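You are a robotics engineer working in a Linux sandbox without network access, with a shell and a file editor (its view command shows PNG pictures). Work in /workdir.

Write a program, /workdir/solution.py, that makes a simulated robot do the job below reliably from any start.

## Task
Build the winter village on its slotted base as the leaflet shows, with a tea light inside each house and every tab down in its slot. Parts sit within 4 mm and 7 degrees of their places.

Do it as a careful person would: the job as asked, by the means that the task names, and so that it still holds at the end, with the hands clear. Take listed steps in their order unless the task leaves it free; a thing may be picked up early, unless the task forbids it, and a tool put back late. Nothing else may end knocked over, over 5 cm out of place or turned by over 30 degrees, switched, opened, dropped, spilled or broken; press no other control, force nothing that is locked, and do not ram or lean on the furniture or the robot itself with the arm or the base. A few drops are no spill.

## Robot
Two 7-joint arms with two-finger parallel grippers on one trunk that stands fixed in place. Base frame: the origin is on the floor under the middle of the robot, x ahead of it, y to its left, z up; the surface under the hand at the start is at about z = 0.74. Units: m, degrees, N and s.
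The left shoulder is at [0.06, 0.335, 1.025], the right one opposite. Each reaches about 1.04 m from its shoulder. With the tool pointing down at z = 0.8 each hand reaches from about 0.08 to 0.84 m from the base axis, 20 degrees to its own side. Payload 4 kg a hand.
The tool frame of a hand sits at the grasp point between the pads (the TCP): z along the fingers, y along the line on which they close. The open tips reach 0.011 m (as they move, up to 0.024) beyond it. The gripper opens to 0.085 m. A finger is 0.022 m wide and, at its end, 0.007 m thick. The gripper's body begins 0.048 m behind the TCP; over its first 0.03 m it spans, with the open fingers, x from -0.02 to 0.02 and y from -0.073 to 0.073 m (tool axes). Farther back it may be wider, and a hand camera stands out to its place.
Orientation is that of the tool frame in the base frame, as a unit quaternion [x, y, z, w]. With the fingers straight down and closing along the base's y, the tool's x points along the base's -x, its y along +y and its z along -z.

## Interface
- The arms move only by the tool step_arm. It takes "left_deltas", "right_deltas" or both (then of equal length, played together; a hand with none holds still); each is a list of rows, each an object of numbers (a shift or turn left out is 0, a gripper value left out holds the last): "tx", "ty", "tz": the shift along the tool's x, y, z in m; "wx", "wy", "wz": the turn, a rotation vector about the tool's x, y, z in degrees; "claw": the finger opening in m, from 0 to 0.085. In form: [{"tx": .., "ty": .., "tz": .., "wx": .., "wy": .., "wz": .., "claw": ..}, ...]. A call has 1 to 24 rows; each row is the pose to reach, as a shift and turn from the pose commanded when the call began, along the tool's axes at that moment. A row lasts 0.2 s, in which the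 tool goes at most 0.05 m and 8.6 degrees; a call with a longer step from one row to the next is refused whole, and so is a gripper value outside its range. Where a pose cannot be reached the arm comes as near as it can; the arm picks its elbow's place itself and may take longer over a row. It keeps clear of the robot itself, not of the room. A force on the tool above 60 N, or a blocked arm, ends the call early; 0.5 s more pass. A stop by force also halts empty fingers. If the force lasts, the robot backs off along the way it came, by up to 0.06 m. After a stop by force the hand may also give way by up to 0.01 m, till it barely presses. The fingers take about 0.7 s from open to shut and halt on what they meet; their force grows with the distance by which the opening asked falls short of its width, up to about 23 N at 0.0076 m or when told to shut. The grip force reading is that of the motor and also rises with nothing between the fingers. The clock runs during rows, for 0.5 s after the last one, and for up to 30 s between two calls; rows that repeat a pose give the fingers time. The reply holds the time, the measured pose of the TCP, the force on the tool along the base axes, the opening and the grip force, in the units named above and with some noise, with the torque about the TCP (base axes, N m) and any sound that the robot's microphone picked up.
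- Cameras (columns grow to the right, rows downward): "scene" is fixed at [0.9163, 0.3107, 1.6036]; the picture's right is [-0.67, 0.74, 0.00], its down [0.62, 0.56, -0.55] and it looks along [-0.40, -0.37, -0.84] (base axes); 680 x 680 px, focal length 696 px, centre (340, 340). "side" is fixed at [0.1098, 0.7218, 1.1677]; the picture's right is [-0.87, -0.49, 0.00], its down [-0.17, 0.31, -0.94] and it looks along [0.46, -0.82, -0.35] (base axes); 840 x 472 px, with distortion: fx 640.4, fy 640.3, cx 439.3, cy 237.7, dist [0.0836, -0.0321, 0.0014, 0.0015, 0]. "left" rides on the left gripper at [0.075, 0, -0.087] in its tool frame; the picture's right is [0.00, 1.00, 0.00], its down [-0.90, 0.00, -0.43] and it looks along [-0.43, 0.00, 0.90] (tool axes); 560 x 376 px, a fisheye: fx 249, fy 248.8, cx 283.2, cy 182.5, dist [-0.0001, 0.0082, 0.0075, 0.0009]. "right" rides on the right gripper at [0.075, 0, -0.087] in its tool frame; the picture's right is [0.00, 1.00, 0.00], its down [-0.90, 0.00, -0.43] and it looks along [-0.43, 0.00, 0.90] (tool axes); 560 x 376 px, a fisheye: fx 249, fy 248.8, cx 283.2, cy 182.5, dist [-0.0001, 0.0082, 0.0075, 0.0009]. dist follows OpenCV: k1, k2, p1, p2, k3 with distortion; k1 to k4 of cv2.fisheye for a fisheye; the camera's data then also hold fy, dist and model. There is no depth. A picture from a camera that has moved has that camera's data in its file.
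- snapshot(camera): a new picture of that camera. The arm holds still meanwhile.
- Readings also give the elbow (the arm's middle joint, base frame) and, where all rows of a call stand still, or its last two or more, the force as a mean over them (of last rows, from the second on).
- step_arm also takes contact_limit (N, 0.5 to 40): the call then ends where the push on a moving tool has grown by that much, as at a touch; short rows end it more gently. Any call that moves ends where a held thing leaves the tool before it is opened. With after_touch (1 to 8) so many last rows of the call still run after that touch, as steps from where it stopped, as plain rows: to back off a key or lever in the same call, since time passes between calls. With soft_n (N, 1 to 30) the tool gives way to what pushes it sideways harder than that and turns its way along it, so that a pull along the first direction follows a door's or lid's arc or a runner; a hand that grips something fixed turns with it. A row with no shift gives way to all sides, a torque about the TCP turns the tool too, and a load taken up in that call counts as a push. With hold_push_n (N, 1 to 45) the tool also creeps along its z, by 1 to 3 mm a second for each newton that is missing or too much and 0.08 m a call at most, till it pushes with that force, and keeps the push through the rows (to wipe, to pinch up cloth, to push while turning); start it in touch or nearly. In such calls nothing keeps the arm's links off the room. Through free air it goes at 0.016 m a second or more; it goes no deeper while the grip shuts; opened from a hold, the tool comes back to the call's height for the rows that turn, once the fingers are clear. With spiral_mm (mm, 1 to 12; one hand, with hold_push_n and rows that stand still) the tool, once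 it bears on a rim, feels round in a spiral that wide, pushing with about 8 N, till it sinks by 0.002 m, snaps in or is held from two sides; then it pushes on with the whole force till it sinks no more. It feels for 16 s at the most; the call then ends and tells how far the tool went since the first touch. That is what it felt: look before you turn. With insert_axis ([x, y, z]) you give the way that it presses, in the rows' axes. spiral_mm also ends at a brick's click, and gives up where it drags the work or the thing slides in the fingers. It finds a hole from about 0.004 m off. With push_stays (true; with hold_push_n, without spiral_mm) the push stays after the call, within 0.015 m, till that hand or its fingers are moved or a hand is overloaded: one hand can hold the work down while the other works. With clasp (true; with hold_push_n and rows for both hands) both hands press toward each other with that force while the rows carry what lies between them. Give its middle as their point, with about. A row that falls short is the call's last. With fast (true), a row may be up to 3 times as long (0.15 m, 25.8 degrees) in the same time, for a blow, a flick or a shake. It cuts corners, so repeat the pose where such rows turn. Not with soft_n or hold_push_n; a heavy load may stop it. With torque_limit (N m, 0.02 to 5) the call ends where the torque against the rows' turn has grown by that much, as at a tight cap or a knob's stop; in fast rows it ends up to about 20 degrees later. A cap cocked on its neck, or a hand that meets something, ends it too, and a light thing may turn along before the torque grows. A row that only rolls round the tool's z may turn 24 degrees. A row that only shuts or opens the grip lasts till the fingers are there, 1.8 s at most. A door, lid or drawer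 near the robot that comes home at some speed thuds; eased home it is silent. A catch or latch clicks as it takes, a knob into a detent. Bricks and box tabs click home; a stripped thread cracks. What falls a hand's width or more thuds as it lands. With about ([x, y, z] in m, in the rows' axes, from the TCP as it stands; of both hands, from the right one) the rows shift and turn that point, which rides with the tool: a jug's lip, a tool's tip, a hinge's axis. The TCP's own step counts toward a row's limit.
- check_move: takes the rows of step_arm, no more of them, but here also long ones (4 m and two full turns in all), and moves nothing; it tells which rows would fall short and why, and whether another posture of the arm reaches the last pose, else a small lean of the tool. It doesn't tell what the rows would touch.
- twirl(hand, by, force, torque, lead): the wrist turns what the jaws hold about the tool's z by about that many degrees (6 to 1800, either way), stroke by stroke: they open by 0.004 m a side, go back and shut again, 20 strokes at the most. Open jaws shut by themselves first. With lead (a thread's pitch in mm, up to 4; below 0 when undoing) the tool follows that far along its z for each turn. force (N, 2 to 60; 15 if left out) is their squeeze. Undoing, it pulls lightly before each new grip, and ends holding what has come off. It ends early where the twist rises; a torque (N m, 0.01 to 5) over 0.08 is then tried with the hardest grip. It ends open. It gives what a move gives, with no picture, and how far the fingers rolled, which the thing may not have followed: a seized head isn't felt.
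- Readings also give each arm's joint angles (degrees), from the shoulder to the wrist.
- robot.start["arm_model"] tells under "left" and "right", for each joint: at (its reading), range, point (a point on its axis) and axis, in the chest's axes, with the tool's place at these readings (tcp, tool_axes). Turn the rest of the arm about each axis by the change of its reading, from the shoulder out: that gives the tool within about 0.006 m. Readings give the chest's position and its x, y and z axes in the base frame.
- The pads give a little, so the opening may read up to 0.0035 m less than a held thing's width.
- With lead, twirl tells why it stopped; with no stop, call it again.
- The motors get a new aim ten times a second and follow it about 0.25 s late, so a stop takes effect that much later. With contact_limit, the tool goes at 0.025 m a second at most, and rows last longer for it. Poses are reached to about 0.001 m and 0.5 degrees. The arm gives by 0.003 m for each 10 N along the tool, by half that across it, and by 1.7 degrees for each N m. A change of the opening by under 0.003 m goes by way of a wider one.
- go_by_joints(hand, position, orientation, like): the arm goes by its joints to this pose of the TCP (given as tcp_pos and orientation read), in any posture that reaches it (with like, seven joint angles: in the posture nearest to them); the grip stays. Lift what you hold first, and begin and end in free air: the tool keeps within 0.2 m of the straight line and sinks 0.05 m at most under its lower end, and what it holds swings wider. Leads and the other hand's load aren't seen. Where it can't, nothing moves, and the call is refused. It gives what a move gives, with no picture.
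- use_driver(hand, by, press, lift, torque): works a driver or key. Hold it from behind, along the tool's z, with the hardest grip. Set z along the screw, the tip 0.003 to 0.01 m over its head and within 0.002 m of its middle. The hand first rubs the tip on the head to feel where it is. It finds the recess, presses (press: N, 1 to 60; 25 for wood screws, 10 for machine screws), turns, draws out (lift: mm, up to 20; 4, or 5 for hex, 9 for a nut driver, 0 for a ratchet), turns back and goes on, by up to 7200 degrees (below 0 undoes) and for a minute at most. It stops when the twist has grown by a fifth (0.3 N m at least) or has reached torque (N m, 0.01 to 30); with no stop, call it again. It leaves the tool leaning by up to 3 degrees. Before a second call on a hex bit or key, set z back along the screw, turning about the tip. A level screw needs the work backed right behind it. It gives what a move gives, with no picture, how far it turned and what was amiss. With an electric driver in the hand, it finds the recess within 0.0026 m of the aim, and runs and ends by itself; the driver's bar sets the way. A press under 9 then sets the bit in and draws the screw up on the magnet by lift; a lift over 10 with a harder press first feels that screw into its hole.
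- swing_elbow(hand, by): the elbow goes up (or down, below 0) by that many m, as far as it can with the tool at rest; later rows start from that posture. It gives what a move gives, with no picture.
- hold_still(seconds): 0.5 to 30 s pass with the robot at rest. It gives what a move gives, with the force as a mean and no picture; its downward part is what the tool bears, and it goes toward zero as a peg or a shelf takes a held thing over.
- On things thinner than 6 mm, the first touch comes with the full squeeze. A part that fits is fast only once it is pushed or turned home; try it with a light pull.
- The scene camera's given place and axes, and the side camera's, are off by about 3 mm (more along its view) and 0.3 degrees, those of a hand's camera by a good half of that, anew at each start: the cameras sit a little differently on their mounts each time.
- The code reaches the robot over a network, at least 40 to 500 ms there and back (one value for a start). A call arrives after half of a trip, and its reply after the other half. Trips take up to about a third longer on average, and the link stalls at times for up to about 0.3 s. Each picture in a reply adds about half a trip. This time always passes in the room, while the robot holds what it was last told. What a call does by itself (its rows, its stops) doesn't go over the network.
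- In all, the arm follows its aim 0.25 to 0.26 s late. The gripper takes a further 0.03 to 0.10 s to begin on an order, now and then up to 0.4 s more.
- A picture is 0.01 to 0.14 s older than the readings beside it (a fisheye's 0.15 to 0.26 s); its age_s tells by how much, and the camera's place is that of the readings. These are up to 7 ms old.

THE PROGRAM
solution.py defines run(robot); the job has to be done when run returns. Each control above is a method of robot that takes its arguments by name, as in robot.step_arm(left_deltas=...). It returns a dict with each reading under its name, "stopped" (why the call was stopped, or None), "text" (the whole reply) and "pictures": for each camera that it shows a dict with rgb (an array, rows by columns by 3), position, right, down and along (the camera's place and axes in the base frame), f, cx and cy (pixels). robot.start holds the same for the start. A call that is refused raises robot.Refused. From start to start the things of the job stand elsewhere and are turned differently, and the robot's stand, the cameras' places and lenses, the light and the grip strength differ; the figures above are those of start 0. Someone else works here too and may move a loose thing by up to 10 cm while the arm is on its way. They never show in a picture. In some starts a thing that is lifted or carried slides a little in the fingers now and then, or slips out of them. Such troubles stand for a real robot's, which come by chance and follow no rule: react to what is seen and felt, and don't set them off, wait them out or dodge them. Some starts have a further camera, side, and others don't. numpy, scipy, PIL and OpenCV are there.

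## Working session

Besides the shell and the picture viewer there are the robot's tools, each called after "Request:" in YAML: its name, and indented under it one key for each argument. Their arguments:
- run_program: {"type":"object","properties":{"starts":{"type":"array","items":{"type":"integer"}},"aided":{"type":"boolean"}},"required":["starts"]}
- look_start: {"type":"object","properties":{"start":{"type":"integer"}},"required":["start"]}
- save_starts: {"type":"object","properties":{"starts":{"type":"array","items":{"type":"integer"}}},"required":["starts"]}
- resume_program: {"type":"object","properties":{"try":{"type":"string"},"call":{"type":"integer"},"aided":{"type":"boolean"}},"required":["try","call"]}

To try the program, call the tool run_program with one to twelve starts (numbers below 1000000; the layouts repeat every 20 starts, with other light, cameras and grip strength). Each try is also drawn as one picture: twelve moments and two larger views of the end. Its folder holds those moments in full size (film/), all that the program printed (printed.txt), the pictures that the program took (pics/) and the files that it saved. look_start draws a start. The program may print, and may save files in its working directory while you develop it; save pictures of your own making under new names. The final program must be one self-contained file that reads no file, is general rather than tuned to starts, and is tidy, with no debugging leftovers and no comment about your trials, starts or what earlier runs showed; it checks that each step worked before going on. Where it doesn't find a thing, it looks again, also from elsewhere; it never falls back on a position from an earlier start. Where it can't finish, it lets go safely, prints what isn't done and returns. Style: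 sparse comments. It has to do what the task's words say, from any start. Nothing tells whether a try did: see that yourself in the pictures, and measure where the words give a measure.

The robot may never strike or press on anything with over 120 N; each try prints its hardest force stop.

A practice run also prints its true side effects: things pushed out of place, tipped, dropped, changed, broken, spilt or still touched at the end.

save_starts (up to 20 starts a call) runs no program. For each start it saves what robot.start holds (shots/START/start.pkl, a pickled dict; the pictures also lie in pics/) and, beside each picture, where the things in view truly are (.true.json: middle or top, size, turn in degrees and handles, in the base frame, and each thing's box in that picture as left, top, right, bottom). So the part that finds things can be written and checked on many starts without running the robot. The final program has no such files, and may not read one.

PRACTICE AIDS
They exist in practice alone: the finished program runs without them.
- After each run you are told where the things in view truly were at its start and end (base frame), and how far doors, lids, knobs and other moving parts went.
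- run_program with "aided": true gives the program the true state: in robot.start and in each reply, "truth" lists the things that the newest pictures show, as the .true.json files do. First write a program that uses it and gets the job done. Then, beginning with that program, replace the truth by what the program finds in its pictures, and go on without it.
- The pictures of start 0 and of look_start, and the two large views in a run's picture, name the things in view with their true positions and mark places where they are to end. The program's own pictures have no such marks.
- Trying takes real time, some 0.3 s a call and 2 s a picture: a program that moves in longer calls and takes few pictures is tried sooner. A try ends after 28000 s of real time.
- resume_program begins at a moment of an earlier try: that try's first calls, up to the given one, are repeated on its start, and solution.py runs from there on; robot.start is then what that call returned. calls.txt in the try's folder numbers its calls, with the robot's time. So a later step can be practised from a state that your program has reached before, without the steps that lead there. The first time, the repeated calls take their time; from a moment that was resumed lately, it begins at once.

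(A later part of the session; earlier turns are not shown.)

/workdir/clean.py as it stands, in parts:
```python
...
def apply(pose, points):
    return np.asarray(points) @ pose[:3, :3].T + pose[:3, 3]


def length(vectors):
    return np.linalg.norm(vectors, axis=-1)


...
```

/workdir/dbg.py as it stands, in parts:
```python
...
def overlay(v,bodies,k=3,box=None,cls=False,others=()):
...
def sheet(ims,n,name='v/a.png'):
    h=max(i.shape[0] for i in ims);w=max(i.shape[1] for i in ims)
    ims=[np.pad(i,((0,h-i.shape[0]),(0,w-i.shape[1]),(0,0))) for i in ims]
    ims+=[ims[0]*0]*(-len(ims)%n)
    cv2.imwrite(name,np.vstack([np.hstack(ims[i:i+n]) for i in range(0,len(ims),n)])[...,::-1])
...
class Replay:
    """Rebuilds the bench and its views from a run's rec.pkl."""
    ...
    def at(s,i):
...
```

```bash
cd /workdir && cat src/z_debug.py; cat dbg.py; cat lg dev.sh build.sh ed.py; cat src/x_*.py; ls runs
```

```text
# ======== development only
import pickle as _pk, time as _time, traceback as _tb
np.set_printoptions(precision=2, suppress=True, linewidth=220)
_TIME = {}; _CALLS = []; _REC = []; _T = {}; _B = [None]
def log(*a):
    b = _B[0]
    with open('log.txt', 'a') as f: print(f"[{b.hands[0].readings['clock'] if b else 0:.0f}]", *a, file=f)
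def _d(a, b):
    r = inverse(a) @ b
    return np.r_[r[:3, 3] * 1e3, rotvec(r)].round(1)
def _drop(kw):
    b = _B[0]; h = b and b.holder
    if not h or h.name + '_deltas' not in kw or not _DROP: return False
    st = [f.name for f in _tb.extract_stack()]; step = len(b.open_steps()); q = _DROP * (.15 if 'wall' in h.part.kind.name else 1)
    when = _T.setdefault(('drop', step), _T['rng'].choice(['inspect', 'seat', 'no'], p=[.75 * q, .25 * q, 1 - q]))
    if when not in st or 'travel' not in st: return False
    _T['drop', step] = 'no'; rows = kw[h.name + '_deltas']
    k = min(int(_T['rng'].uniform() ** 1.5 * (len(rows) - 4)) + 1, 17, len(rows) - 1)
    kw[h.name + '_deltas'] = rows[:k] + [dict(rows[k], claw=min(h.opening + .012, .085))] * 2 + [dict(rows[k], claw=0.0)] * 4
    return True
class _Spy:
    def __init__(s, robot):
        s._r = robot; s.start = robot.start; s.Refused = robot.Refused; s.n = 0
    def __getattr__(s, name):
        def call(**kw):
            s.n += 1
            t0 = _time.time()
            drop = name == 'step_arm' and _drop(kw)
            try:
                r = getattr(s._r, name)(**kw)
                if drop: r = dict(r, stopped='practice drop')
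            except s.Refused as e:
                log('REFUSED', s.n, name, str(e)[:200]); raise
            k = name + ('_spiral' if 'spiral_mm' in kw else ''); _TIME[k] = _TIME.get(k, 0) + np.array([1, _time.time() - t0])
            if name == 'snapshot':
                _T['truth'] = r.get('truth'); _T['pic'] = r['pictures'][kw['camera']]
            if name == 'step_arm':
                h = 'left' if 'left_deltas' in kw else 'right'; _CALLS.append((s.n, h, r['clock'], r[h + '_tcp_pos'], r[h + '_opening'], r[h + '_joint angles'], r['stopped'], [f.name for f in _tb.extract_stack() if f.name != 'g'][-7:-1]))
            if name == 'check_move':
                k = {k: v for k, v in r.items() if 'fall short' in k}
                if k: log('  check_move', s.n, str(k)[:300])
            elif name != 'snapshot':
                if r.get('stopped') and 'as much' not in r['stopped'] and 'it sank' not in r['stopped']: log('  stopped', s.n, r['stopped'][:160])
                k = {k: v for k, v in r.items() if 'reach' in k or 'sound' in k or 'heard' in k or 'microphone' in k}
                if k: log('  note', s.n, str(k)[:300])
            return r
        return call
def _wrap(cls, name, after=None, before=None):
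    f = getattr(cls, name)
    def g(self, *a, **k):
        pre = before(self, *a) if before else None
        try: r = f(self, *a, **k)
        except Trouble as e:
            if not getattr(e, 'seen', 0): log('TROUBLE in', name, 'call', _B[0].robot.n, ':', e)
            e.seen = 1; raise
        if after: after(self, r, pre, *a)
        return r
    setattr(cls, name, g)
def _truth(part):
    T = _T.get('truth')
    if isinstance(T, dict): T = T.get('things', sum([v if isinstance(v, list) else [] for v in T.values()], []))
    T = [t for t in T or [] if all(w in t['name'] for w in part.kind.name.split()) and 'centre' in t]
    if not T: return ''
    t = min(T, key=lambda t: length(t['centre'] - part.centre))
    return f"truth-est {(t['centre'] - apply(part.pose, [0, 0, part.kind.height / 2])) * 1e3} tilt {t.get('tilt')}/{angle_between(part.pose[:3, 2], UP):.0f}"
def _looked(self, view, pre, hand):
    _REC.append(dict(n=self.robot.n, hand=hand.name, pic=dict(_T['pic'], rgb=cv2.imencode('.png', _T['pic']['rgb'])[1]), pose=hand.pose, opening=hand.opening, mount=hand.mount,
                     other=(hand.mate.pose, hand.mate.opening), base=self.base.pose, mat=self.mat.pose, leaflet=self.leaflet.pose, truth=_T['truth'],
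                     why=[f.name for f in _tb.extract_stack() if f.name not in ('g', '_looked', 'look_from', '<listcomp>')][-1],
                     parts=[(p.kind.name, p.pose, p.place, [h.name for h in self.hands if h.part is p]) for p in self.parts]))
_wrap(Bench, '__init__', lambda s, r, p, *a: _B.__setitem__(0, s))
_wrap(Bench, 'look', _looked)
_wrap(Bench, 'calibrate', lambda s, r, p, h: log('cal', h.name, s.base.pose[:3, 3] * 1e3, _d(np.eye(4), h.mount)))
_wrap(Bench, 'update', lambda s, r, p, part, v: (len(v) < 3 or r < .4 or part.place is not None) and log('  placed' if part.place is not None else '  update', part.kind.name, f'{r:.2f}', _off(part) if part.place is not None else _d(p, part.pose), _truth(part)), lambda s, part, v: part.pose)
def _off(part):
    m = shift(*part.kind.middle)
    return min((_d(_B[0].base.pose @ part.place @ turn(z=y) @ m, part.pose @ m) for y in range(0, 360, part.kind.period)), key=lambda d: abs(d[5]))
_wrap(Bench, 'find_loose', lambda s, r, p, v: log('  loose', s.robot.n, np.array(sorted([f[0] for f in r])[::-1][:6]), [(q.kind.name, (q.centre * 1e3).round().astype(int).tolist(), _truth(q)) for q in s.parts[p:]], 'missing', [k.name for k in s.missing()]), lambda s, v: len(s.parts))
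_wrap(Hand, 'swing', lambda s, r, p, pose: log('  swing', s.name, s.readings[s.name + '_joint angles']))
_wrap(Builder, 'install', None, lambda s, k, pl: log('STEP', k.name, 'call', s.robot.n))
_wrap(Planner, 'pickup', lambda s, r, p: (not r or _time.time() - p > 8) and log('  pickup', bool(r), '%.1fs' % (_time.time() - p)), lambda *a: _time.time())
_wrap(Builder, 'close_on', lambda s, r, p, h, part, g: log('  closed', h.name, 'call', s.robot.n, 'cost %.1f w %.1f/%.1f' % (g.cost, g.width * 1e3, h.opening * 1e3), 'flush' * g.flush, h.state(h.pose)[3:].round(), _d(g.pose, h.grip.pose)))
_wrap(Builder, 'hand_over', None, lambda s, *a: log('  hand over'))
_wrap(Builder, 'put_down', None, lambda s, *a: log('  PUT DOWN'))
_wrap(Builder, 'review', None, lambda s, *a: log('REVIEW', s.robot.n))
_wrap(Builder, 'inspect', lambda s, r, p, h: log('  inspect', _d(p, h.hold), np.array(r)), lambda s, h: h.hold)
def _rel(h): return _d(_B[0].base.pose @ _T['place'], h.part.pose)[:3] if h.part and 'place' in _T else ''
_wrap(Builder, 'seat', lambda s, r, p, h, pl: _T.pop('place'), lambda s, h, pl: _T.__setitem__('place', pl))
_wrap(Hand, 'feel', lambda s, r, p, *a: s.part and r and log('  feel', p, '->', _rel(s)), lambda s, *a: _rel(s))
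_wrap(Hand, 'wiggle', lambda s, r, p, *a: log('  wiggle', _rel(s), s.readings[s.name + '_contact_force']))
_wrap(Hand, 'spiral', lambda s, r, p, *a: log('  spiral %.1fs' % (s.readings['clock'] - p), _rel(s), s.readings[s.name + '_contact_force']), lambda s, *a: s.readings['clock'])
_run = run
def run(robot):
    _T['rng'] = np.random.default_rng(int(abs(sum(robot.start['left_tcp_pos']) + robot.start['pictures']['scene']['rgb'].mean()) * 1e4) + _SEED)
    try: _run(_Spy(robot))
    except Exception: log(_tb.format_exc())
    log('END open', [k.name for k, _ in _B[0].open_steps()], _TIME, _time.process_time())
    _pk.dump(_REC, open('rec.pkl', 'wb')); _pk.dump(_CALLS, open('calls.pkl', 'wb'))
from clean import *
SHOW=np.array([(255,255,255),(0,200,200),(0,60,255),(0,110,0),(150,220,130),(130,60,20),(240,200,90),(80,80,90),(0,0,0)],float)
def overlay(v,bodies,k=3,box=None,cls=False,others=()):
    im=(v.colours@SHOW/(v.colours.sum(-1,keepdims=True)+.01) if cls else v.rgb).clip(0,255).astype(np.uint8)
    im=cv2.resize(im,None,fx=k,fy=k,interpolation=cv2.INTER_CUBIC)
    for b in bodies:
        px,n,sh=(a[0] for a in v.edge_pixels(b.pose[None],b.shape.edges))
        sh=sh>0;sh[sh]=v.sees(apply(b.pose,b.shape.edges[sh,0]),list(bodies)+list(others))
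        for p in (px[sh]+.5)*k-.5: cv2.circle(im,tuple(np.round(p).astype(int)),1,(255,0,0),-1)
    if box is not None:
        c,r=box;c=(v.project(np.array(c))+.5)*k;im=cv2.getRectSubPix(im,(2*r*k,2*r*k),tuple(map(float,c)))
    return im
def sheet(ims,n,name='v/a.png'):
    h=max(i.shape[0] for i in ims);w=max(i.shape[1] for i in ims)
    ims=[np.pad(i,((0,h-i.shape[0]),(0,w-i.shape[1]),(0,0))) for i in ims]
    ims+=[ims[0]*0]*(-len(ims)%n)
    cv2.imwrite(name,np.vstack([np.hstack(ims[i:i+n]) for i in range(0,len(ims),n)])[...,::-1])
import pickle,types
np.set_printoptions(precision=2,suppress=True,linewidth=200)
class Replay:
    """Rebuilds the bench and its views from a run's rec.pkl."""
    def __init__(s,run):
        s.rec=pickle.load(open(f'runs/{run}/rec.pkl','rb'))
        s.robot=types.SimpleNamespace(start=pickle.load(open('shots/0/start.pkl','rb')))
        s.b=(Builder if 'Builder' in globals() else Bench)(s.robot);s.kinds={k.name:k for k,_ in s.b.steps}
    def at(s,i):
        d=s.rec[i];b=s.b;h=[h for h in b.hands if h.name==d['hand']][0]
        for x,(P,o) in ((h,(d['pose'],d['opening'])),(h.mate,d['other'])):
            x.readings.update({x.name+'_tcp_pos':P[:3,3],x.name+'_orientation':Rotation.from_matrix(P[:3,:3]).as_quat(),x.name+'_opening':o});x.aim=P;x.part=None
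        h.mount=d['mount'];b.base.pose=d['base'];b.mat.pose=b.table.pose=d['mat'];b.parts=[];b.leaflet.pose=d.get('leaflet') if d.get('leaflet') is not None else b.leaflet.pose
        for n,P,pl,held in d['parts']:
            p=Part(s.kinds[n],P);p.place=pl;b.parts.append(p)
            for x in b.hands:
                if x.name in held: x.part=p;x.hold=inverse(x.pose)@P
        s.robot.snapshot=lambda camera:{'pictures':{camera:dict(d['pic'],rgb=cv2.imdecode(d['pic']['rgb'],1))}}
        s.h=h
        return b.look(h)
    def idx(s,why): return [i for i,d in enumerate(s.rec) if d['why']==why]
#!/bin/sh
grep -E "${2:-.}" runs/$1/log.txt | cut -c1-${4:-170} | head -${3:-40}
cat src/[a-e]_*.py src/z_debug.py ${1:-src/x_run.py} > solution.py; cat src/[a-e]_*.py > clean.py; python3 -c "import solution"
cat src/[a-e]_*.py > solution.py
def sub(f,*pairs):
    s=open('src/'+f).read()
    for a,b in pairs:
        assert a in s,(f,a)
        s=s.replace(a,b)
    open('src/'+f,'w').write(s)
def between(f,a,b,new):
    s=open('src/'+f).read();i=s.index(a);j=s.index(b,i+1) if b else len(s)
    open('src/'+f,'w').write(s[:i]+new+s[j:])
_DROP = 0.75; _SEED = 1
_DROP = 0; _SEED = 0
def gap(a,b):
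    between=inverse(b.pose)@a.pose
    return min(b.shape.distance(apply(between,a.shape.skin),0.08).min(),a.shape.distance(apply(inverse(between),b.shape.skin),0.08).min())*1e3
def run(robot):
    b=Builder(_Spy(robot));L,R=b.hands
    try:
        for h in b.hands: h.swing(tool_pose(0.42,0.36*h.side,1.06,90*h.side))
        for name,g,gy,gt,gw,ry,rt,rw in (('card',L,90,45,.043,180,45,.02),('cardR',R,90,45,.056,180,45,.02),('card270',L,265,45,.028,180,45,.014),('light',L,90,70,.036,180,70,.05),('light180',R,90,90,.036,180,90,.05),('face',L,90,60,.003,90,60,.02)):
            r=b.other(g);c=np.array([0.42,0,0.97])
            G=tool_pose(*c,gy*g.side,-gt*g.side)@shift(z=-tip_reach(gw))
            T=tool_pose(*c,ry*r.side,-rt*r.side)@shift(z=-tip_reach(rw))
            try:
                g.move(G,claw=gw,rest=3); r.move(T@shift(z=-0.08),claw=rw,rest=3)
                log(name,g.readings[g.name+'_joint angles'],r.readings[r.name+'_joint angles'])
                for d in (50,40,30,24,18,12,6,0,-6):
                    P=T@shift(z=-d*MM)
                    want=gap(g.body,Body(r.body.shape,P))
                    if want<3: break
                    rows=r.rows([P]*3);r.aim=P
                    rep=b.robot.step_arm(**rows);r.take(rep)
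                    log('  d',d,'want %.1f got %.1f'%(want,gap(g.body,r.body)),_d(P,r.pose),_d(G,g.pose))
                    if r.aim is not P: break
                robot.snapshot(camera='scene')
                r.move(T@shift(z=-0.1))
            except Trouble as e: log('T',e)
            for h in (r,g): h.move(tool_pose(0.42,0.3*h.side,1.0,90*h.side))
    except Exception: log(_tb.format_exc())
002_start0
003_start4
004_start6
005_start6
006_start6
007_start13
007_start2
007_start5
007_start8
008_start12
008_start17
008_start19
009_start5
010_start5
011_start2
011_start32
011_start37
011_start8
012_start5
013_start0
013_start17
013_start3
013_start9
014_start0
014_start12
014_start13
014_start17
014_start18
014_start2
```

```bash
cd /workdir; ./lg 014_start0 'STEP|TROUBLE|loose|closed|END|PUT|REVIEW' 140 200
```

```text
[92]   loose 48 [0.89 0.88 0.88 0.88 0.88 0.88] [('tea light', [434, -22, 756], 'truth-est [-0.03 -0.74  0.65] tilt 0/2'), ('blue roof', [452, -107, 772], 'truth-est [ 0.13 -0.27 -0.85] tilt 0/0'), ('
[92] STEP tea light call 48
[135]   loose 56 [0.81 0.8  0.8  0.8  0.79 0.79] [('tea light', [433, -23, 757], 'truth-est [0.6  0.04 0.35] tilt 0/0')] missing []
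[146]   closed left call 60 cost 0.0 w 36.0/35.6  [137.  -0.   0.] [-0.5 -0.  -0.6 -0.   0.2  0. ]
[151] TROUBLE in inspect call 63 : the tea light slipped out of the fingers
[170]   loose 76 [0.87 0.86 0.86 0.86 0.86 0.85] [('tea light', [434, -25, 756], 'truth-est [-0.2   0.48  0.62] tilt 0/1')] missing []
[182]   loose 82 [0.83 0.83 0.83 0.83 0.82 0.82] [('tea light', [434, -26, 756], 'truth-est [-0.22  0.64  0.54] tilt 0/0')] missing []
[193]   closed left call 86 cost 0.0 w 36.0/35.6  [132.  -1.   0.] [-0.5  0.  -0.7 -0.   0.2 -0. ]
[231] STEP tea light call 110
[250]   loose 120 [0.81 0.81 0.81 0.81 0.81 0.81] [('tea light', [358, 192, 752], 'truth-est [ 0.22 -0.14  1.35] tilt 15/13')] missing []
[262]   closed right call 125 cost 0.0 w 36.0/35.2  [-71.   0. -13.] [ 1.1  0.  -0.4  0.  -0.1 -0. ]
[302] STEP blue side wall call 149
[324]   closed left call 162 cost 0.2 w 3.0/2.8  [89.  0.  1.] [-0.   0.   0.4  0.  -0.1  0. ]
[374] STEP blue side wall call 189
[397]   closed right call 201 cost 0.8 w 3.0/2.8  [-90.   7.   3.] [-0.4 -0.  -0.7  0.  -0.2  0. ]
[406] TROUBLE in inspect call 206 : the blue side wall slipped out of the fingers
[432]   loose 221 [0.47 0.43 0.43 0.43 0.43 0.42] [] missing ['blue side wall']
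[477]   loose 246 [0.61 0.6  0.59 0.57 0.54 0.53] [('blue side wall', [601, -328, 771], 'truth-est [0.58 0.07 0.81] tilt 5/6')] missing []
[506]   closed right call 257 cost 1.2 w 3.0/2.8  [-91.   8.   5.] [-0.2 -0.   1.7  0.   0.2 -0. ]
[556] STEP teal side wall call 286
[582]   closed left call 299 cost 0.5 w 3.0/2.8  [90. -7.  3.] [ 0.2  0.  -1.8  0.  -0.1  0. ]
[632] STEP teal side wall call 329
[654]   closed left call 341 cost 0.0 w 3.0/2.8  [90.  0.  2.] [ 0.2  0.   0.1  0.  -0.1  0. ]
[662] TROUBLE in inspect call 344 : the teal side wall slipped out of the fingers
[685]   loose 358 [0.92 0.92 0.92 0.92 0.92 0.92] [('teal side wall', [465, 4, 749], 'truth-est [ 0.63  0.22 -0.47] tilt 90/90')] missing []
[717]   loose 367 [0.91 0.91 0.91 0.91 0.91 0.91] [('teal side wall', [466, 4, 750], 'truth-est [ 0.29  0.25 -0.52] tilt 90/90')] missing []
[741]   closed right call 373 cost 3.1 w 43.0/42.4 flush [-170.   -0.   -0.] [-0.3 -0.   0.  -0.   0.1 -0. ]
[774]   closed left call 389 cost 0.0 w 3.0/3.1  [180. -45.  -1.] [0.4 0.  0.2 0.  0.  0. ]
[829] STEP blue gable wall call 421
[855]   closed left call 434 cost 0.0 w 3.0/3.3  [90. -0.  3.] [0.1 0.  0.8 0.  0.  0. ]
[905] STEP blue gable wall call 463
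[925]   closed right call 474 cost 0.0 w 3.0/2.9  [-90.   0.   3.] [-0.7 -0.  -0.8 -0.   0.3  0. ]
[951] TROUBLE in seat call 487 : the blue gable wall slipped out of the fingers
[972]   loose 501 [0.82 0.82 0.82 0.82 0.82 0.82] [('blue gable wall', [523, 40, 768], 'truth-est [-0.49  0.3  -0.63] tilt 90/89')] missing []
[1000]   loose 510 [0.83 0.83 0.83 0.83 0.83 0.83] [('blue gable wall', [524, 40, 768], 'truth-est [-0.51 -0.19 -1.14] tilt 90/90')] missing []
[1024] TROUBLE in close_on call 518 : the fingers did not close on the blue gable wall
[1050]   loose 533 [0.82 0.82 0.82 0.82 0.82 0.82] [('blue gable wall', [506, 13, 763], 'truth-est [ 0.09 -0.08  0.36] tilt 112/111')] missing []
[1072]   loose 539 [0.85 0.85 0.85 0.84 0.84 0.84] [('blue gable wall', [506, 13, 763], 'truth-est [-0.11  0.22  0.26] tilt 112/113')] missing []
[1094]   closed left call 543 cost 1.4 w 56.0/56.0  [144.  11. -15.] [-0.4  0.  -0.6  0.   0.1 -0. ]
[1132]   closed right call 562 cost 0.0 w 3.0/3.3  [-180.   54.   -1.] [ 0.2  0.  -0.2  0.   0.1  0. ]
[1189] STEP teal gable wall call 594
[1211]   closed right call 605 cost 0.0 w 3.0/3.0  [-90.   0.   4.] [ 0.7  0.   1.1 -0.   0.1 -0. ]
[1262] STEP teal gable wall call 634
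[1288]   closed right call 648 cost 0.0 w 3.0/2.9  [-90.  -0.   5.] [ 0.1  0.  -0.3  0.  -0.1  0. ]
[1294] TROUBLE in inspect call 651 : the teal gable wall slipped out of the fingers
[1316]   loose 665 [0.72 0.65 0.62 0.6  0.6  0.57] [('teal gable wall', [659, -327, 798], 'truth-est [ 4.73 -1.33 -3.99] tilt 5/5')] missing []
[1346]   closed right call 678 cost 0.0 w 3.0/2.9  [-90.   0.   4.] [-0.  -0.   0.9 -0.  -0.1  0. ]
[1394] STEP blue roof call 706
[1404]   loose 712 [0.9 0.9 0.9 0.9 0.9 0.9] [('blue roof', [452, -107, 773], 'truth-est [-0.26  0.47 -1.81] tilt 0/1')] missing []
[1419]   closed right call 717 cost 0.0 w 14.0/13.8  [-124.    1.    0.] [ 0.   0.  -0.9  0.   0.  -0. ]
[1438] TROUBLE in seat call 728 : the blue roof slipped out of the fingers
[1470]   loose 745 [0.48 0.47 0.44 0.44 0.43 0.42] [] missing ['blue roof']
[1523]   loose 774 [0.52 0.48 0.47 0.46 0.46 0.45] [('blue roof', [606, 42, 829], 'truth-est [-0.72 -0.42 -6.97] tilt 0/9')] missing []
[1541]   loose 780 [0.76 0.76 0.75 0.75 0.65 0.6 ] [('blue roof', [605, 42, 821], 'truth-est [-0.39  0.07  0.5 ] tilt 0/0')] missing []
[1555]   closed left call 786 cost 0.0 w 14.0/14.0  [180.   0.   0.] [-0.1  0.   1.2 -0.  -0.2  0. ]
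[1598] STEP teal roof call 812
[1613]   loose 820 [0.85 0.85 0.85 0.85 0.85 0.85] [('teal roof', [457, 76, 775], 'truth-est [ 0.37 -0.4  -0.94] tilt 0/1')] missing []
[1628]   closed right call 824 cost 0.0 w 14.0/13.9  [-57.  -0.  -1.] [ 0.6  0.  -0.4  0.  -0.  -0. ]
[1633] TROUBLE in inspect call 827 : the teal roof slipped out of the fingers
[1653]   loose 840 [0.86 0.86 0.86 0.86 0.86 0.86] [('teal roof', [460, 76, 775], 'truth-est [ 0.05 -0.3  -0.53] tilt 0/0')] missing []
[1670]   loose 848 [0.82 0.82 0.82 0.82 0.82 0.82] [('teal roof', [460, 76, 775], 'truth-est [-0.18  0.46 -1.06] tilt 0/1')] missing []
[1685]   closed right call 852 cost 0.0 w 14.0/14.0  [-57.   1.  -1.] [-0.3  0.   0.1 -0.   0.1 -0. ]
[1729] STEP short fir foot call 878
[1748]   closed left call 889 cost 0.0 w 3.0/3.3  [90. -0.  2.] [ 0.5  0.  -0.6  0.   0.1  0. ]
[1774] TROUBLE in seat call 903 : the short fir foot slipped out of the fingers
[1792]   loose 916 [0.57 0.57 0.56 0.56 0.56 0.56] [('short fir foot', [461, 18, 765], 'truth-est [-0.59 -0.7   0.57] tilt 105/104')] missing []
[1811]   loose 922 [0.55 0.54 0.54 0.54 0.54 0.54] [('short fir foot', [461, 17, 765], 'truth-est [-0.61 -0.34  0.89] tilt 105/105')] missing []
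[1828]   closed left call 927 cost 1.2 w 3.0/2.9  [177.   3.   3.] [-1.7  0.   0.3  0.  -0.2  0. ]
[1865]   closed right call 945 cost 2.2 w 3.0/2.8  [-102.   59.   13.] [-0.2  0.   0.5  0.   0.6  0. ]
[1933] STEP tall fir foot call 981
[1959]   closed right call 994 cost 0.0 w 3.0/3.4  [-90.   0.   6.] [ 0.1  0.   0.9 -0.   0.1  0. ]
[1965] TROUBLE in inspect call 997 : the tall fir foot slipped out of the fingers
[1984]   loose 1010 [0.76 0.76 0.76 0.76 0.76 0.76] [('tall fir foot', [677, -261, 756], 'truth-est [ 0.01 -0.38  1.19] tilt 99/99')] missing []
[2003]   loose 1016 [0.82 0.82 0.82 0.82 0.82 0.82] [('tall fir foot', [677, -260, 756], 'truth-est [ 0.11 -0.53  0.93] tilt 99/99')] missing []
[2024]   closed right call 1021 cost 3.0 w 47.1/46.7 flush [-203.   -8.    0.] [ 0.4  0.  -1.   0.   0.  -0. ]
[2064]   closed left call 1039 cost 1.9 w 3.0/2.8  [192. -54.  14.] [ 0.3  0.   0.6 -0.   0.2  0. ]
[2123] STEP short fir crown call 1073
[2145]   closed right call 1084 cost 3.4 w 3.0/2.8  [-90.   7.  -0.] [-0.5  0.   0.3 -0.   0.1 -0. ]
[2155] TROUBLE in inspect call 1089 : the short fir crown slipped out of the fingers
[2181]   loose 1104 [0.77 0.76 0.76 0.76 0.76 0.76] [('short fir crown', [576, -337, 759], 'truth-est [-0.21  0.38  0.35] tilt 90/89')] missing []
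[2201]   loose 1110 [0.79 0.78 0.78 0.78 0.78 0.78] [('short fir crown', [576, -337, 759], 'truth-est [0.07 0.03 0.1 ] tilt 90/90')] missing []
[2219]   closed right call 1115 cost 3.0 w 37.8/37.6  [-184.    2.    0.] [ 1.8  0.   0.6  0.   0.1 -0. ]
[2256]   closed left call 1132 cost 4.2 w 3.0/3.2  [179. -45.  -0.] [-0.4  0.   0.5  0.  -0.3  0. ]
[2315] STEP tall fir crown call 1165
[2337]   closed left call 1177 cost 3.1 w 3.0/3.4  [91. -7. -0.] [-0.8  0.   0.   0.  -0.3  0. ]
[2382]   closed right call 1196 cost 1.1 w 3.0/2.7  [-270.   48.   -0.] [-1.1  0.  -0.7  0.  -0.3  0. ]
[2427]   closed left call 1217 cost 3.4 w 3.0/2.8  [270. -35.   0.] [-0.4  0.  -0.   0.   0.3  0. ]
[2456] TROUBLE in seat call 1232 : the tall fir crown slipped out of the fingers
[2476]   loose 1245 [0.81 0.81 0.81 0.81 0.8  0.8 ] [('tall fir crown', [422, -45, 750], 'truth-est [ 0.37 -0.15 -0.68] tilt 90/91')] missing []
[2501]   loose 1254 [0.79 0.79 0.79 0.79 0.79 0.79] [('tall fir crown', [422, -45, 750], 'truth-est [ 0.4   0.32 -0.92] tilt 90/90')] missing []
[2518] TROUBLE in close_on call 1258 : the fingers did not close on the tall fir crown
[2541]   loose 1272 [0.81 0.81 0.81 0.81 0.81 0.81] [('tall fir crown', [423, -48, 750], 'truth-est [-0.29  0.19 -0.91] tilt 90/90')] missing []
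[2567]   loose 1280 [0.81 0.81 0.81 0.8  0.8  0.8 ] [('tall fir crown', [423, -48, 750], 'truth-est [ 0.12  0.24 -0.65] tilt 90/90')] missing []
[2591]   closed left call 1288 cost 3.7 w 57.1/57.4 flush [140.  -1.  -0.] [ 0.3  0.   0.3  0.  -0.1 -0. ]
[2627]   closed right call 1305 cost 1.9 w 3.0/3.5  [-180.   45.    0.] [-0.2  0.  -0.1 -0.  -0.1 -0. ]
[2690] STEP fence call 1339
[2713]   closed right call 1350 cost 2.6 w 3.0/2.9  [-90.  14.  -1.] [-1.2 -0.  -0.8  0.   0.2 -0. ]
[2718] TROUBLE in inspect call 1353 : the fence slipped out of the fingers
[2741]   loose 1367 [0.57 0.56 0.56 0.55 0.55 0.55] [('fence', [316, -384, 762], '')] missing []
[2755]   loose 1373 [0.59 0.57 0.57 0.56 0.56 0.56] [('fence', [292, -529, 766], '')] missing []
[2773] TROUBLE in close_on call 1377 : the fingers did not close on the fence
[2796]   loose 1391 [0.56 0.56 0.55 0.55 0.55 0.55] [('fence', [318, -585, 764], '')] missing []
[2817]   loose 1397 [0.59 0.59 0.58 0.57 0.57 0.56] [('fence', [328, -573, 765], '')] missing []
[2838] TROUBLE in close_on call 1404 : the fingers did not close on the fence
[2863]   loose 1419 [0.53 0.52 0.52 0.52 0.52 0.51] [('fence', [325, -567, 764], '')] missing []
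[2881]   loose 1425 [0.6  0.58 0.58 0.58 0.57 0.57] [('fence', [279, -536, 766], '')] missing []
[2900] TROUBLE in close_on call 1432 : the fingers did not close on the fence
[2928]   loose 1446 [0.59 0.59 0.59 0.59 0.58 0.56] [('fence', [292, -533, 765], '')] missing []
[2944]   loose 1452 [0.61 0.6  0.59 0.59 0.59 0.58] [('fence', [245, -582, 758], '')] missing []
[2962] TROUBLE in close_on call 1458 : the fingers did not close on the fence
[2987]   loose 1471 [0.64 0.64 0.63 0.63 0.63 0.62] [('fence', [253, -611, 767], '')] missing []
[3002]   loose 1477 [0.6  0.59 0.59 0.58 0.58 0.56] [('fence', [302, -577, 762], '')] missing []
[3022] TROUBLE in close_on call 1483 : the fingers did not close on the fence
[3045]   loose 1497 [0.55 0.54 0.54 0.54 0.54 0.54] [('fence', [306, -582, 766], '')] missing []
[3058]   loose 1503 [0.61 0.59 0.59 0.59 0.58 0.58] [('fence', [319, -584, 763], '')] missing []
[3079] TROUBLE in close_on call 1512 : the fingers did not close on the fence
[3106]   loose 1527 [0.53 0.53 0.53 0.53 0.52 0.52] [('fence', [238, -604, 766], '')] missing []
[3123]   loose 1533 [0.67 0.66 0.65 0.64 0.63 0.63] [('fence', [237, -593, 750], '')] missing []
[3139] TROUBLE in close_on call 1538 : the fingers did not close on the fence
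[3160]   loose 1551 [0.56 0.55 0.54 0.54 0.54 0.54] [('fence', [243, -619, 770], '')] missing []
[3174]   loose 1557 [0.63 0.61 0.6  0.6  0.59 0.59] [('fence', [252, -616, 767], '')] missing []
[3191] TROUBLE in close_on call 1561 : the fingers did not close on the fence
[3211]   loose 1574 [0.59 0.58 0.58 0.57 0.56 0.56] [('fence', [262, -630, 765], '')] missing []
[3229]   loose 1580 [0.62 0.62 0.62 0.62 0.62 0.62] [('fence', [224, -550, 737], '')] missing []
[3247] TROUBLE in close_on call 1585 : the fingers did not close on the fence
[3255] TROUBLE in install call 1589 : the fence could not be brought to its place
[3264] END open ['fence', 'bear'] {'go_by_joints': array([ 4.  , 17.68]), 'check_move': array([401.  , 276.47]), 'step_arm': array([ 906.  , 1490.65]), 'snapshot': array([282.  , 250.66])} 474.3091240
```

```bash
cd /workdir && cat show.py; ls runs/014_start0 | head; ls runs/014_start0/film | head -20; nproc
```

```text
from dbg import *
import sys
R=Replay(sys.argv[1]);a,z=int(sys.argv[2]),int(sys.argv[3]);whys=sys.argv[4].split(',') if len(sys.argv)>4 else None
ims=[]
for i,d in enumerate(R.rec):
    if not a<=d['n']<=z or (whys and d['why'] not in whys): continue
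    v=R.at(i);b=R.b
    held=[h for h in b.hands if h.part]
    if held:
        p=held[0].part
        for e in R.rec[i+1:]:
            if e['why']!='inspect':
                P=[q[1] for q in e['parts'] if q[3]]
                if P and d['why']=='inspect': p.pose=held[0].pose@inverse(e['pose'])@P[0]
                break
    else: p=min(b.parts,key=lambda p:length(p.centre-apply(R.h.pose,[0,0,.1]))) if b.parts else None
    c=p.centre if p else b.base.pose[:3,3];r=int(np.clip(16/length(c-v.eye),50,130))
    im=overlay(v,[p]*bool(p)+([b.base] if 'base' in d['why'] else []),3,(c,r),others=[h.body for h in b.hands if h is not R.h]+b.parts)
    im=cv2.resize(im,(390,390),interpolation=cv2.INTER_AREA);cv2.putText(im,f"{d['n']} {d['why']}",(3,14),0,.5,(255,255,0));ims.append(im)
sheet(ims[:16],4)
calls.pkl
calls.txt
film
film.png
log.txt
pics
printed.txt
rec.pkl
solution.py
00_0s.png
01_56s.png
02_174s.png
03_273s.png
04_542s.png
05_829s.png
06_1144s.png
07_1414s.png
08_1938s.png
09_2389s.png
10_3100s.png
11_3264s.png
2
```

```bash
cd /workdir && cat > raw.py <<'E'
from dbg import *
import sys
R=Replay(sys.argv[1]);a,z=int(sys.argv[2]),int(sys.argv[3])
ims=[]
for i,d in enumerate(R.rec):
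    if not a<=d['n']<=z: continue
    im=cv2.imdecode(d['pic']['rgb'],1).copy();cv2.putText(im,f"{i} n{d['n']} {d['why']}",(3,14),0,.5,(255,255,0));ims.append(im)
sheet(ims[:9],3)
E
python3 raw.py 014_start0 1353 1392
```

```text
(no output)
```

View /workdir/v/a.png

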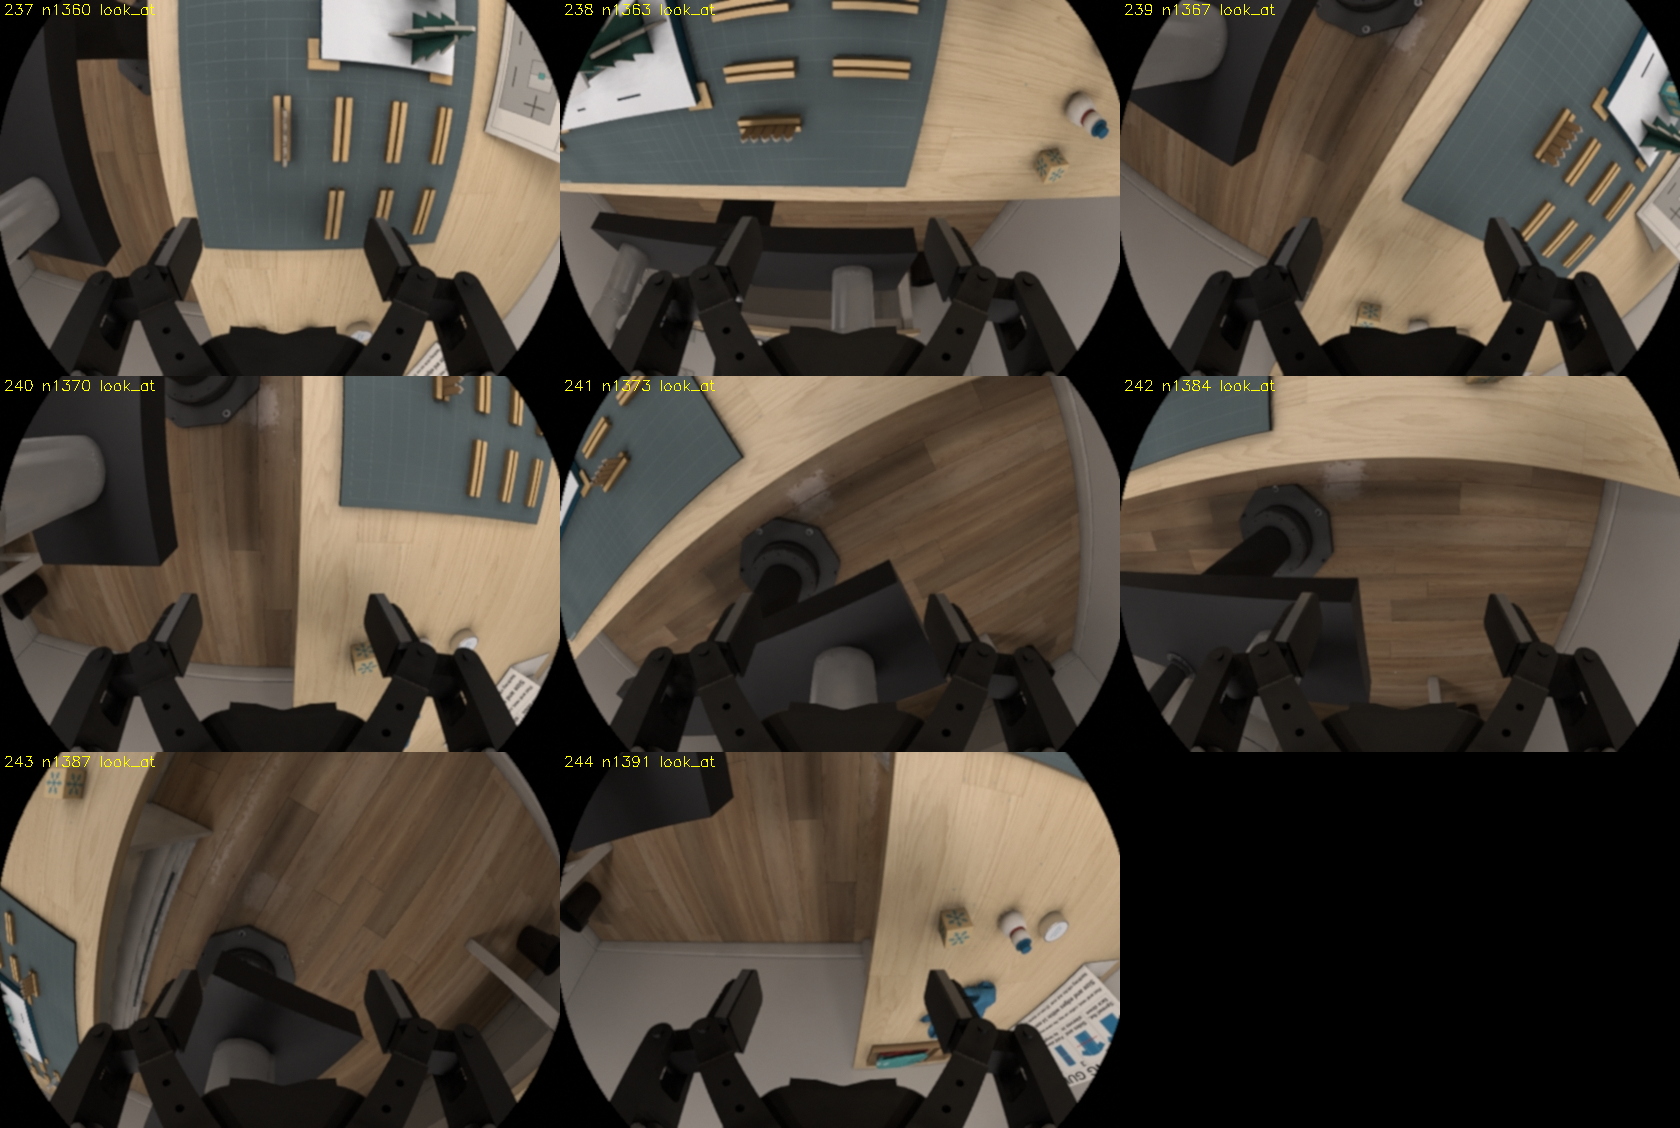

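```bash
cd /workdir && for s in 12 17 13; do echo == $s; ./lg 014_start$s 'STEP|TROUBLE|loose|closed|END|PUT|REVIEW|REFUSED|swing|check_move' 26 190; done
```

```text
== 12
[6]   swing left [-40.7, 11.3, -43.1, 94.6, 7.9, 77.3, 86.6]
[10]   swing right [-42.7, 11.9, -46.0, 94.5, 8.7, 77.5, 85.5]
[88]   loose 48 [0.88 0.87 0.84 0.84 0.84 0.84] [('teal roof', [310, 93, 773], 'truth-est [ 1.17 -0.63  1.29] tilt 0/1'), ('blue roof', [299, -278, 771], 'truth-est [-0.85  0.21 -0.39] tilt 
[88] STEP tea light call 48
[127]   loose 54 [0.79 0.79 0.78 0.78 0.78 0.78] [('tea light', [559, -91, 756], 'truth-est [ 0.91 -0.29  0.1 ] tilt 28/28')] missing []
[147]   closed right call 60 cost 0.7 w 36.0/36.3  [-31.  -4.  22.] [-0.6 -0.   1.2 -0.   0.  -0. ]
[153] TROUBLE in inspect call 63 : the tea light slipped out of the fingers
[176]   loose 77 [0.82 0.8  0.8  0.8  0.76 0.75] [('tea light', [523, -132, 766], 'truth-est [ -3.71   9.32 -11.26] tilt 138/44')] missing []
[193]   loose 85 [0.84 0.84 0.84 0.84 0.84 0.84] [('tea light', [244, 4, 758], 'truth-est [-0.4   0.25 -0.52] tilt 0/0')] missing []
[204]   closed left call 90 cost 0.0 w 36.0/35.0  [88. -0. -0.] [ 1.4  0.  -0.7 -0.  -0.   0. ]
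[247] STEP tea light call 118
[274]   loose 126 [0.76 0.76 0.72 0.71 0.71 0.63] [('tea light', [523, -132, 766], 'truth-est [ -3.36   9.46 -10.52] tilt 138/44')] missing []
[300]   closed right call 132 cost 3.6 w 36.0/35.6  [-99.  13.  24.] [-1.4 -0.  -1.  -0.   0.3 -0. ]
[322] TROUBLE in seat call 143 : the tea light slipped out of the fingers
[345]   loose 157 [0.57 0.56 0.56 0.55 0.54 0.54] [] missing ['tea light']
[392]   loose 185 [0.64 0.64 0.64 0.63 0.63 0.63] [('tea light', [88, 311, 751], 'truth-est [ 371.15 -220.44   21.03] tilt 0/23')] missing []
[403]   check_move 188 {'right hand would fall short': 'row 3 (row 3: the arm would meet the other arm; short by 0.045 m and 3.0 degrees; no clear posture reaches the last pose from here; it
[403]   check_move 189 {'right hand would fall short': 'row 5 (row 5: the arm would meet the other arm; short by 0.028 m and 4.0 degrees; no clear posture reaches the last pose from here; it
[403]   check_move 190 {'right hand would fall short': 'row 3 (row 3: the arm would meet the other arm; short by 0.045 m and 3.0 degrees; no clear posture reaches the last pose from here; it
[405] REFUSED 192 go_by_joints it found no way there; nothing moved
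[405] REFUSED 193 go_by_joints it found no way there; nothing moved
[405] TROUBLE in swing call 193 : the right arm finds no way to where it is needed
[411]   check_move 198 {'right hand would fall short': 'row 3 (row 3: the arm would meet the other arm; short by 0.048 m and 3.0 degrees; no clear posture reaches the last pose from here; it
[411]   check_move 199 {'right hand would fall short': 'row 5 (row 5: the arm would meet the other arm; short by 0.03 m and 4.0 degrees; no clear posture reaches the last pose from here; it 
[411]   check_move 200 {'right hand would fall short': 'row 3 (row 3: the arm would meet the other arm; short by 0.048 m and 3.0 degrees; no clear posture reaches the last pose from here; it
[413] REFUSED 202 go_by_joints it found no way there; nothing moved
== 17
[6]   swing left [-40.6, 11.2, -43.1, 94.7, 8.0, 77.2, 86.2]
[10]   swing right [-38.4, 10.8, -40.1, 94.6, 7.2, 77.2, 87.3]
[90]   loose 50 [0.88 0.88 0.88 0.88 0.88 0.88] [('teal roof', [435, 180, 775], 'truth-est [ 0.08 -0.08 -1.43] tilt 0/0'), ('blue roof', [411, -210, 772], 'truth-est [ 0.19 -0.22 -1.4 ] tilt
[90] STEP tea light call 50
[129]   loose 56 [0.78 0.78 0.78 0.78 0.77 0.77] [('tea light', [714, -112, 755], 'truth-est [ 0.02 -0.23 -0.09] tilt 21/21')] missing []
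[140]   closed right call 60 cost 2.9 w 36.0/35.6  [-182.   -0.   -1.] [ 0.  -0.  -0.2 -0.   0.2 -0. ]
[145] TROUBLE in inspect call 63 : the tea light slipped out of the fingers
[162]   loose 76 [0.85 0.85 0.85 0.85 0.85 0.85] [('tea light', [737, -128, 749], 'truth-est [-0.43 -0.55  0.15] tilt 0/1')] missing []
[174]   loose 82 [0.83 0.83 0.83 0.83 0.83 0.83] [('tea light', [736, -129, 749], 'truth-est [-0.38 -0.37  0.31] tilt 0/0')] missing []
[188]   closed right call 87 cost 0.7 w 36.0/35.8  [-175.    1.   -7.] [ 0.1  0.  -0.2  0.   0.1  0. ]
[229] STEP tea light call 115
[236]   loose 121 [0.8  0.8  0.8  0.8  0.79 0.79] [('tea light', [364, 206, 754], 'truth-est [0.05 0.04 0.36] tilt 19/16')] missing []
[252]   closed right call 128 cost 0.0 w 36.0/35.6  [-104.    0.  -16.] [-0.7  0.   0.  -0.   0.2  0. ]
[270] TROUBLE in seat call 139 : the tea light slipped out of the fingers
[287]   loose 152 [0.47 0.46 0.46 0.45 0.43 0.42] [] missing ['tea light']
[333]   loose 180 [0.68 0.68 0.67 0.67 0.67 0.66] [('tea light', [626, -554, 764], 'truth-est [-20.46 548.04  22.65] tilt 7/160')] missing []
[354]   loose 186 [0.62 0.61 0.61 0.6  0.6  0.59] [('tea light', [623, -550, 762], 'truth-est [-15.73 547.06  25.19] tilt 7/168')] missing []
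[372] TROUBLE in close_on call 191 : the fingers did not close on the tea light
[395]   loose 205 [0.61 0.59 0.58 0.57 0.57 0.56] [('tea light', [635, -576, 757], 'truth-est [-29.75 571.14  16.21] tilt 7/17')] missing []
[409]   loose 211 [0.64 0.62 0.61 0.59 0.58 0.56] [('tea light', [626, -577, 764], 'truth-est [-22.27 572.19  22.06] tilt 7/149')] missing []
[424] TROUBLE in close_on call 216 : the fingers did not close on the tea light
[445]   loose 230 [0.61 0.59 0.58 0.57 0.57 0.57] [('tea light', [637, -595, 760], 'truth-est [-33.29 591.67  25.76] tilt 7/151')] missing []
[461]   loose 236 [0.58 0.56 0.56 0.55 0.55 0.55] [('tea light', [637, -594, 761], 'truth-est [-32.86 590.12  25.53] tilt 7/152')] missing []
[475] TROUBLE in close_on call 241 : the fingers did not close on the tea light
[493]   loose 254 [0.6  0.59 0.57 0.57 0.57 0.56] [('tea light', [649, -621, 758], 'truth-est [-43.3  614.41  15.55] tilt 7/20')] missing []
[505]   loose 260 [0.63 0.62 0.62 0.61 0.57 0.57] [('tea light', [644, -625, 764], 'truth-est [-38.69 618.7   22.48] tilt 7/155')] missing []
== 13
[6]   swing left [-42.3, 11.7, -45.4, 94.5, 8.6, 77.4, 85.6]
[10]   swing right [-42.0, 11.3, -44.7, 94.8, 8.2, 77.1, 86.1]
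[82]   loose 48 [0.84 0.84 0.84 0.84 0.83 0.83] [('blue roof', [312, -89, 772], 'truth-est [ 0.11 -0.17 -0.7 ] tilt 0/1'), ('tea light', [289, 109, 757], 'truth-est [ 0.31 -0.95  0.4 ] tilt 
[82] STEP tea light call 48
[126]   loose 56 [0.81 0.81 0.8  0.8  0.8  0.8 ] [('tea light', [288, 108, 757], 'truth-est [ 0.45 -0.09  0.01] tilt 0/1')] missing []
[141]   closed left call 62 cost 0.0 w 36.0/35.5  [110.   0.   1.] [ 0.3 -0.  -0.1  0.  -0.1 -0. ]
[158] TROUBLE in seat call 73 : the tea light slipped out of the fingers
[181]   loose 88 [0.45 0.43 0.43 0.41 0.41 0.4 ] [] missing ['tea light']
[218]   loose 113 [0.66 0.66 0.66 0.65 0.65 0.65] [('tea light', [528, -503, 763], 'truth-est [-263.13  513.02    4.36] tilt 21/159')] missing []
[240]   loose 123 [0.8  0.8  0.8  0.79 0.79 0.79] [('tea light', [266, 13, 754], 'truth-est [ 0.1  -0.55  0.05] tilt 21/21')] missing []
[252]   closed left call 127 cost 0.0 w 36.0/35.5  [ 31.   0. -21.] [-0.1  0.  -0.8 -0.   0.   0. ]
[273] TROUBLE in seat call 140 : the tea light met something over its place
[293] TROUBLE in seat call 153 : the tea light met something over its place
[314] TROUBLE in seat call 166 : the tea light met something over its place
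[335] TROUBLE in seat call 179 : the tea light met something over its place
[357] TROUBLE in seat call 192 : the tea light met something over its place
[379] TROUBLE in seat call 205 : the tea light met something over its place
[401] TROUBLE in seat call 218 : the tea light met something over its place
[406] TROUBLE in inspect call 222 : the tea light slipped out of the fingers
[429]   loose 237 [0.8  0.78 0.77 0.77 0.77 0.76] [('tea light', [620, 152, 753], 'truth-est [ 0.58  1.01 -0.05] tilt 16/14')] missing []
[444]   loose 244 [0.81 0.81 0.81 0.8  0.8  0.8 ] [('tea light', [619, 152, 753], 'truth-est [0.68 0.63 0.56] tilt 16/15')] missing []
[458]   closed left call 249 cost 0.7 w 36.0/35.6  [26.  3.  9.] [-0.8 -0.   0.6  0.   0.1  0. ]
[497]   closed right call 267 cost 0.8 w 36.0/35.8  [-262.   54.   -1.] [ 0.6  0.  -0.7  0.   0.2  0. ]
[540]   closed left call 289 cost 0.0 w 36.0/35.0  [180. -54.  -0.] [ 0.1  0.   0.1  0.  -0.1 -0. ]
[573] TROUBLE in seat call 306 : the tea light met something over its place
[576] TROUBLE in install call 308 : the tea light could not be brought to its place
```

```bash
cd /workdir && cat > t_w.py <<'E'
from dbg import *
ims=[]
def things(d):
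    T=d['truth']
    if isinstance(T, dict): T = T.get('things', sum([v if isinstance(v, list) else [] for v in T.values()], []))
    return T or []
for run,a,z in (('014_start12',143,157),('014_start17',139,152),('014_start13',73,88)):
    R=Replay(run)
    for i,d in enumerate(R.rec):
        if a<=d['n']<=z:
            v=R.at(i)
            T=[t for t in things(d) if 'light' in t['name']]
            print(run,i,[(t['centre'],t.get('tilt')) for t in T])
            c=min(T,key=lambda t:length(t['centre']-apply(R.b.base.pose,[.02,.05 if run!='014_start17' else -.044,0])))['centre']
            ims.append(overlay(v,[],4,(c,60)))
print(T[0])
sheet(ims,3)
E
python3 t_w.py
```

```text
014_start12 34 [([0.483, 0.008, 0.784], 91), ([0.457, 0.092, 0.778], 0)]
014_start12 35 [([0.483, 0.008, 0.784], 91), ([0.457, 0.092, 0.778], 0)]
014_start12 36 [([0.483, 0.008, 0.784], 91), ([0.457, 0.092, 0.778], 0)]
014_start17 34 [([0.607, 0.093, 0.778], 0), ([0.607, -0.004, 0.78], 7)]
014_start17 35 [([0.607, 0.093, 0.778], 0), ([0.607, -0.004, 0.78], 7)]
014_start17 36 [([0.607, 0.093, 0.778], 0), ([0.607, -0.004, 0.78], 7)]
014_start13 22 [([0.482, 0.136, 0.782], 0), ([0.264, 0.012, 0.761], 21)]
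014_start13 23 [([0.482, 0.136, 0.782], 0), ([0.264, 0.012, 0.761], 21)]
014_start13 24 [([0.482, 0.136, 0.782], 0), ([0.264, 0.012, 0.761], 21)]
{'name': 'battery tea light', 'centre': [0.482, 0.136, 0.782], 'size': [0.036, 0.036, 0.032], 'yaw': -79.0, 'tilt': 0, 'foot_top_z': [0.766, 0.798]}
```

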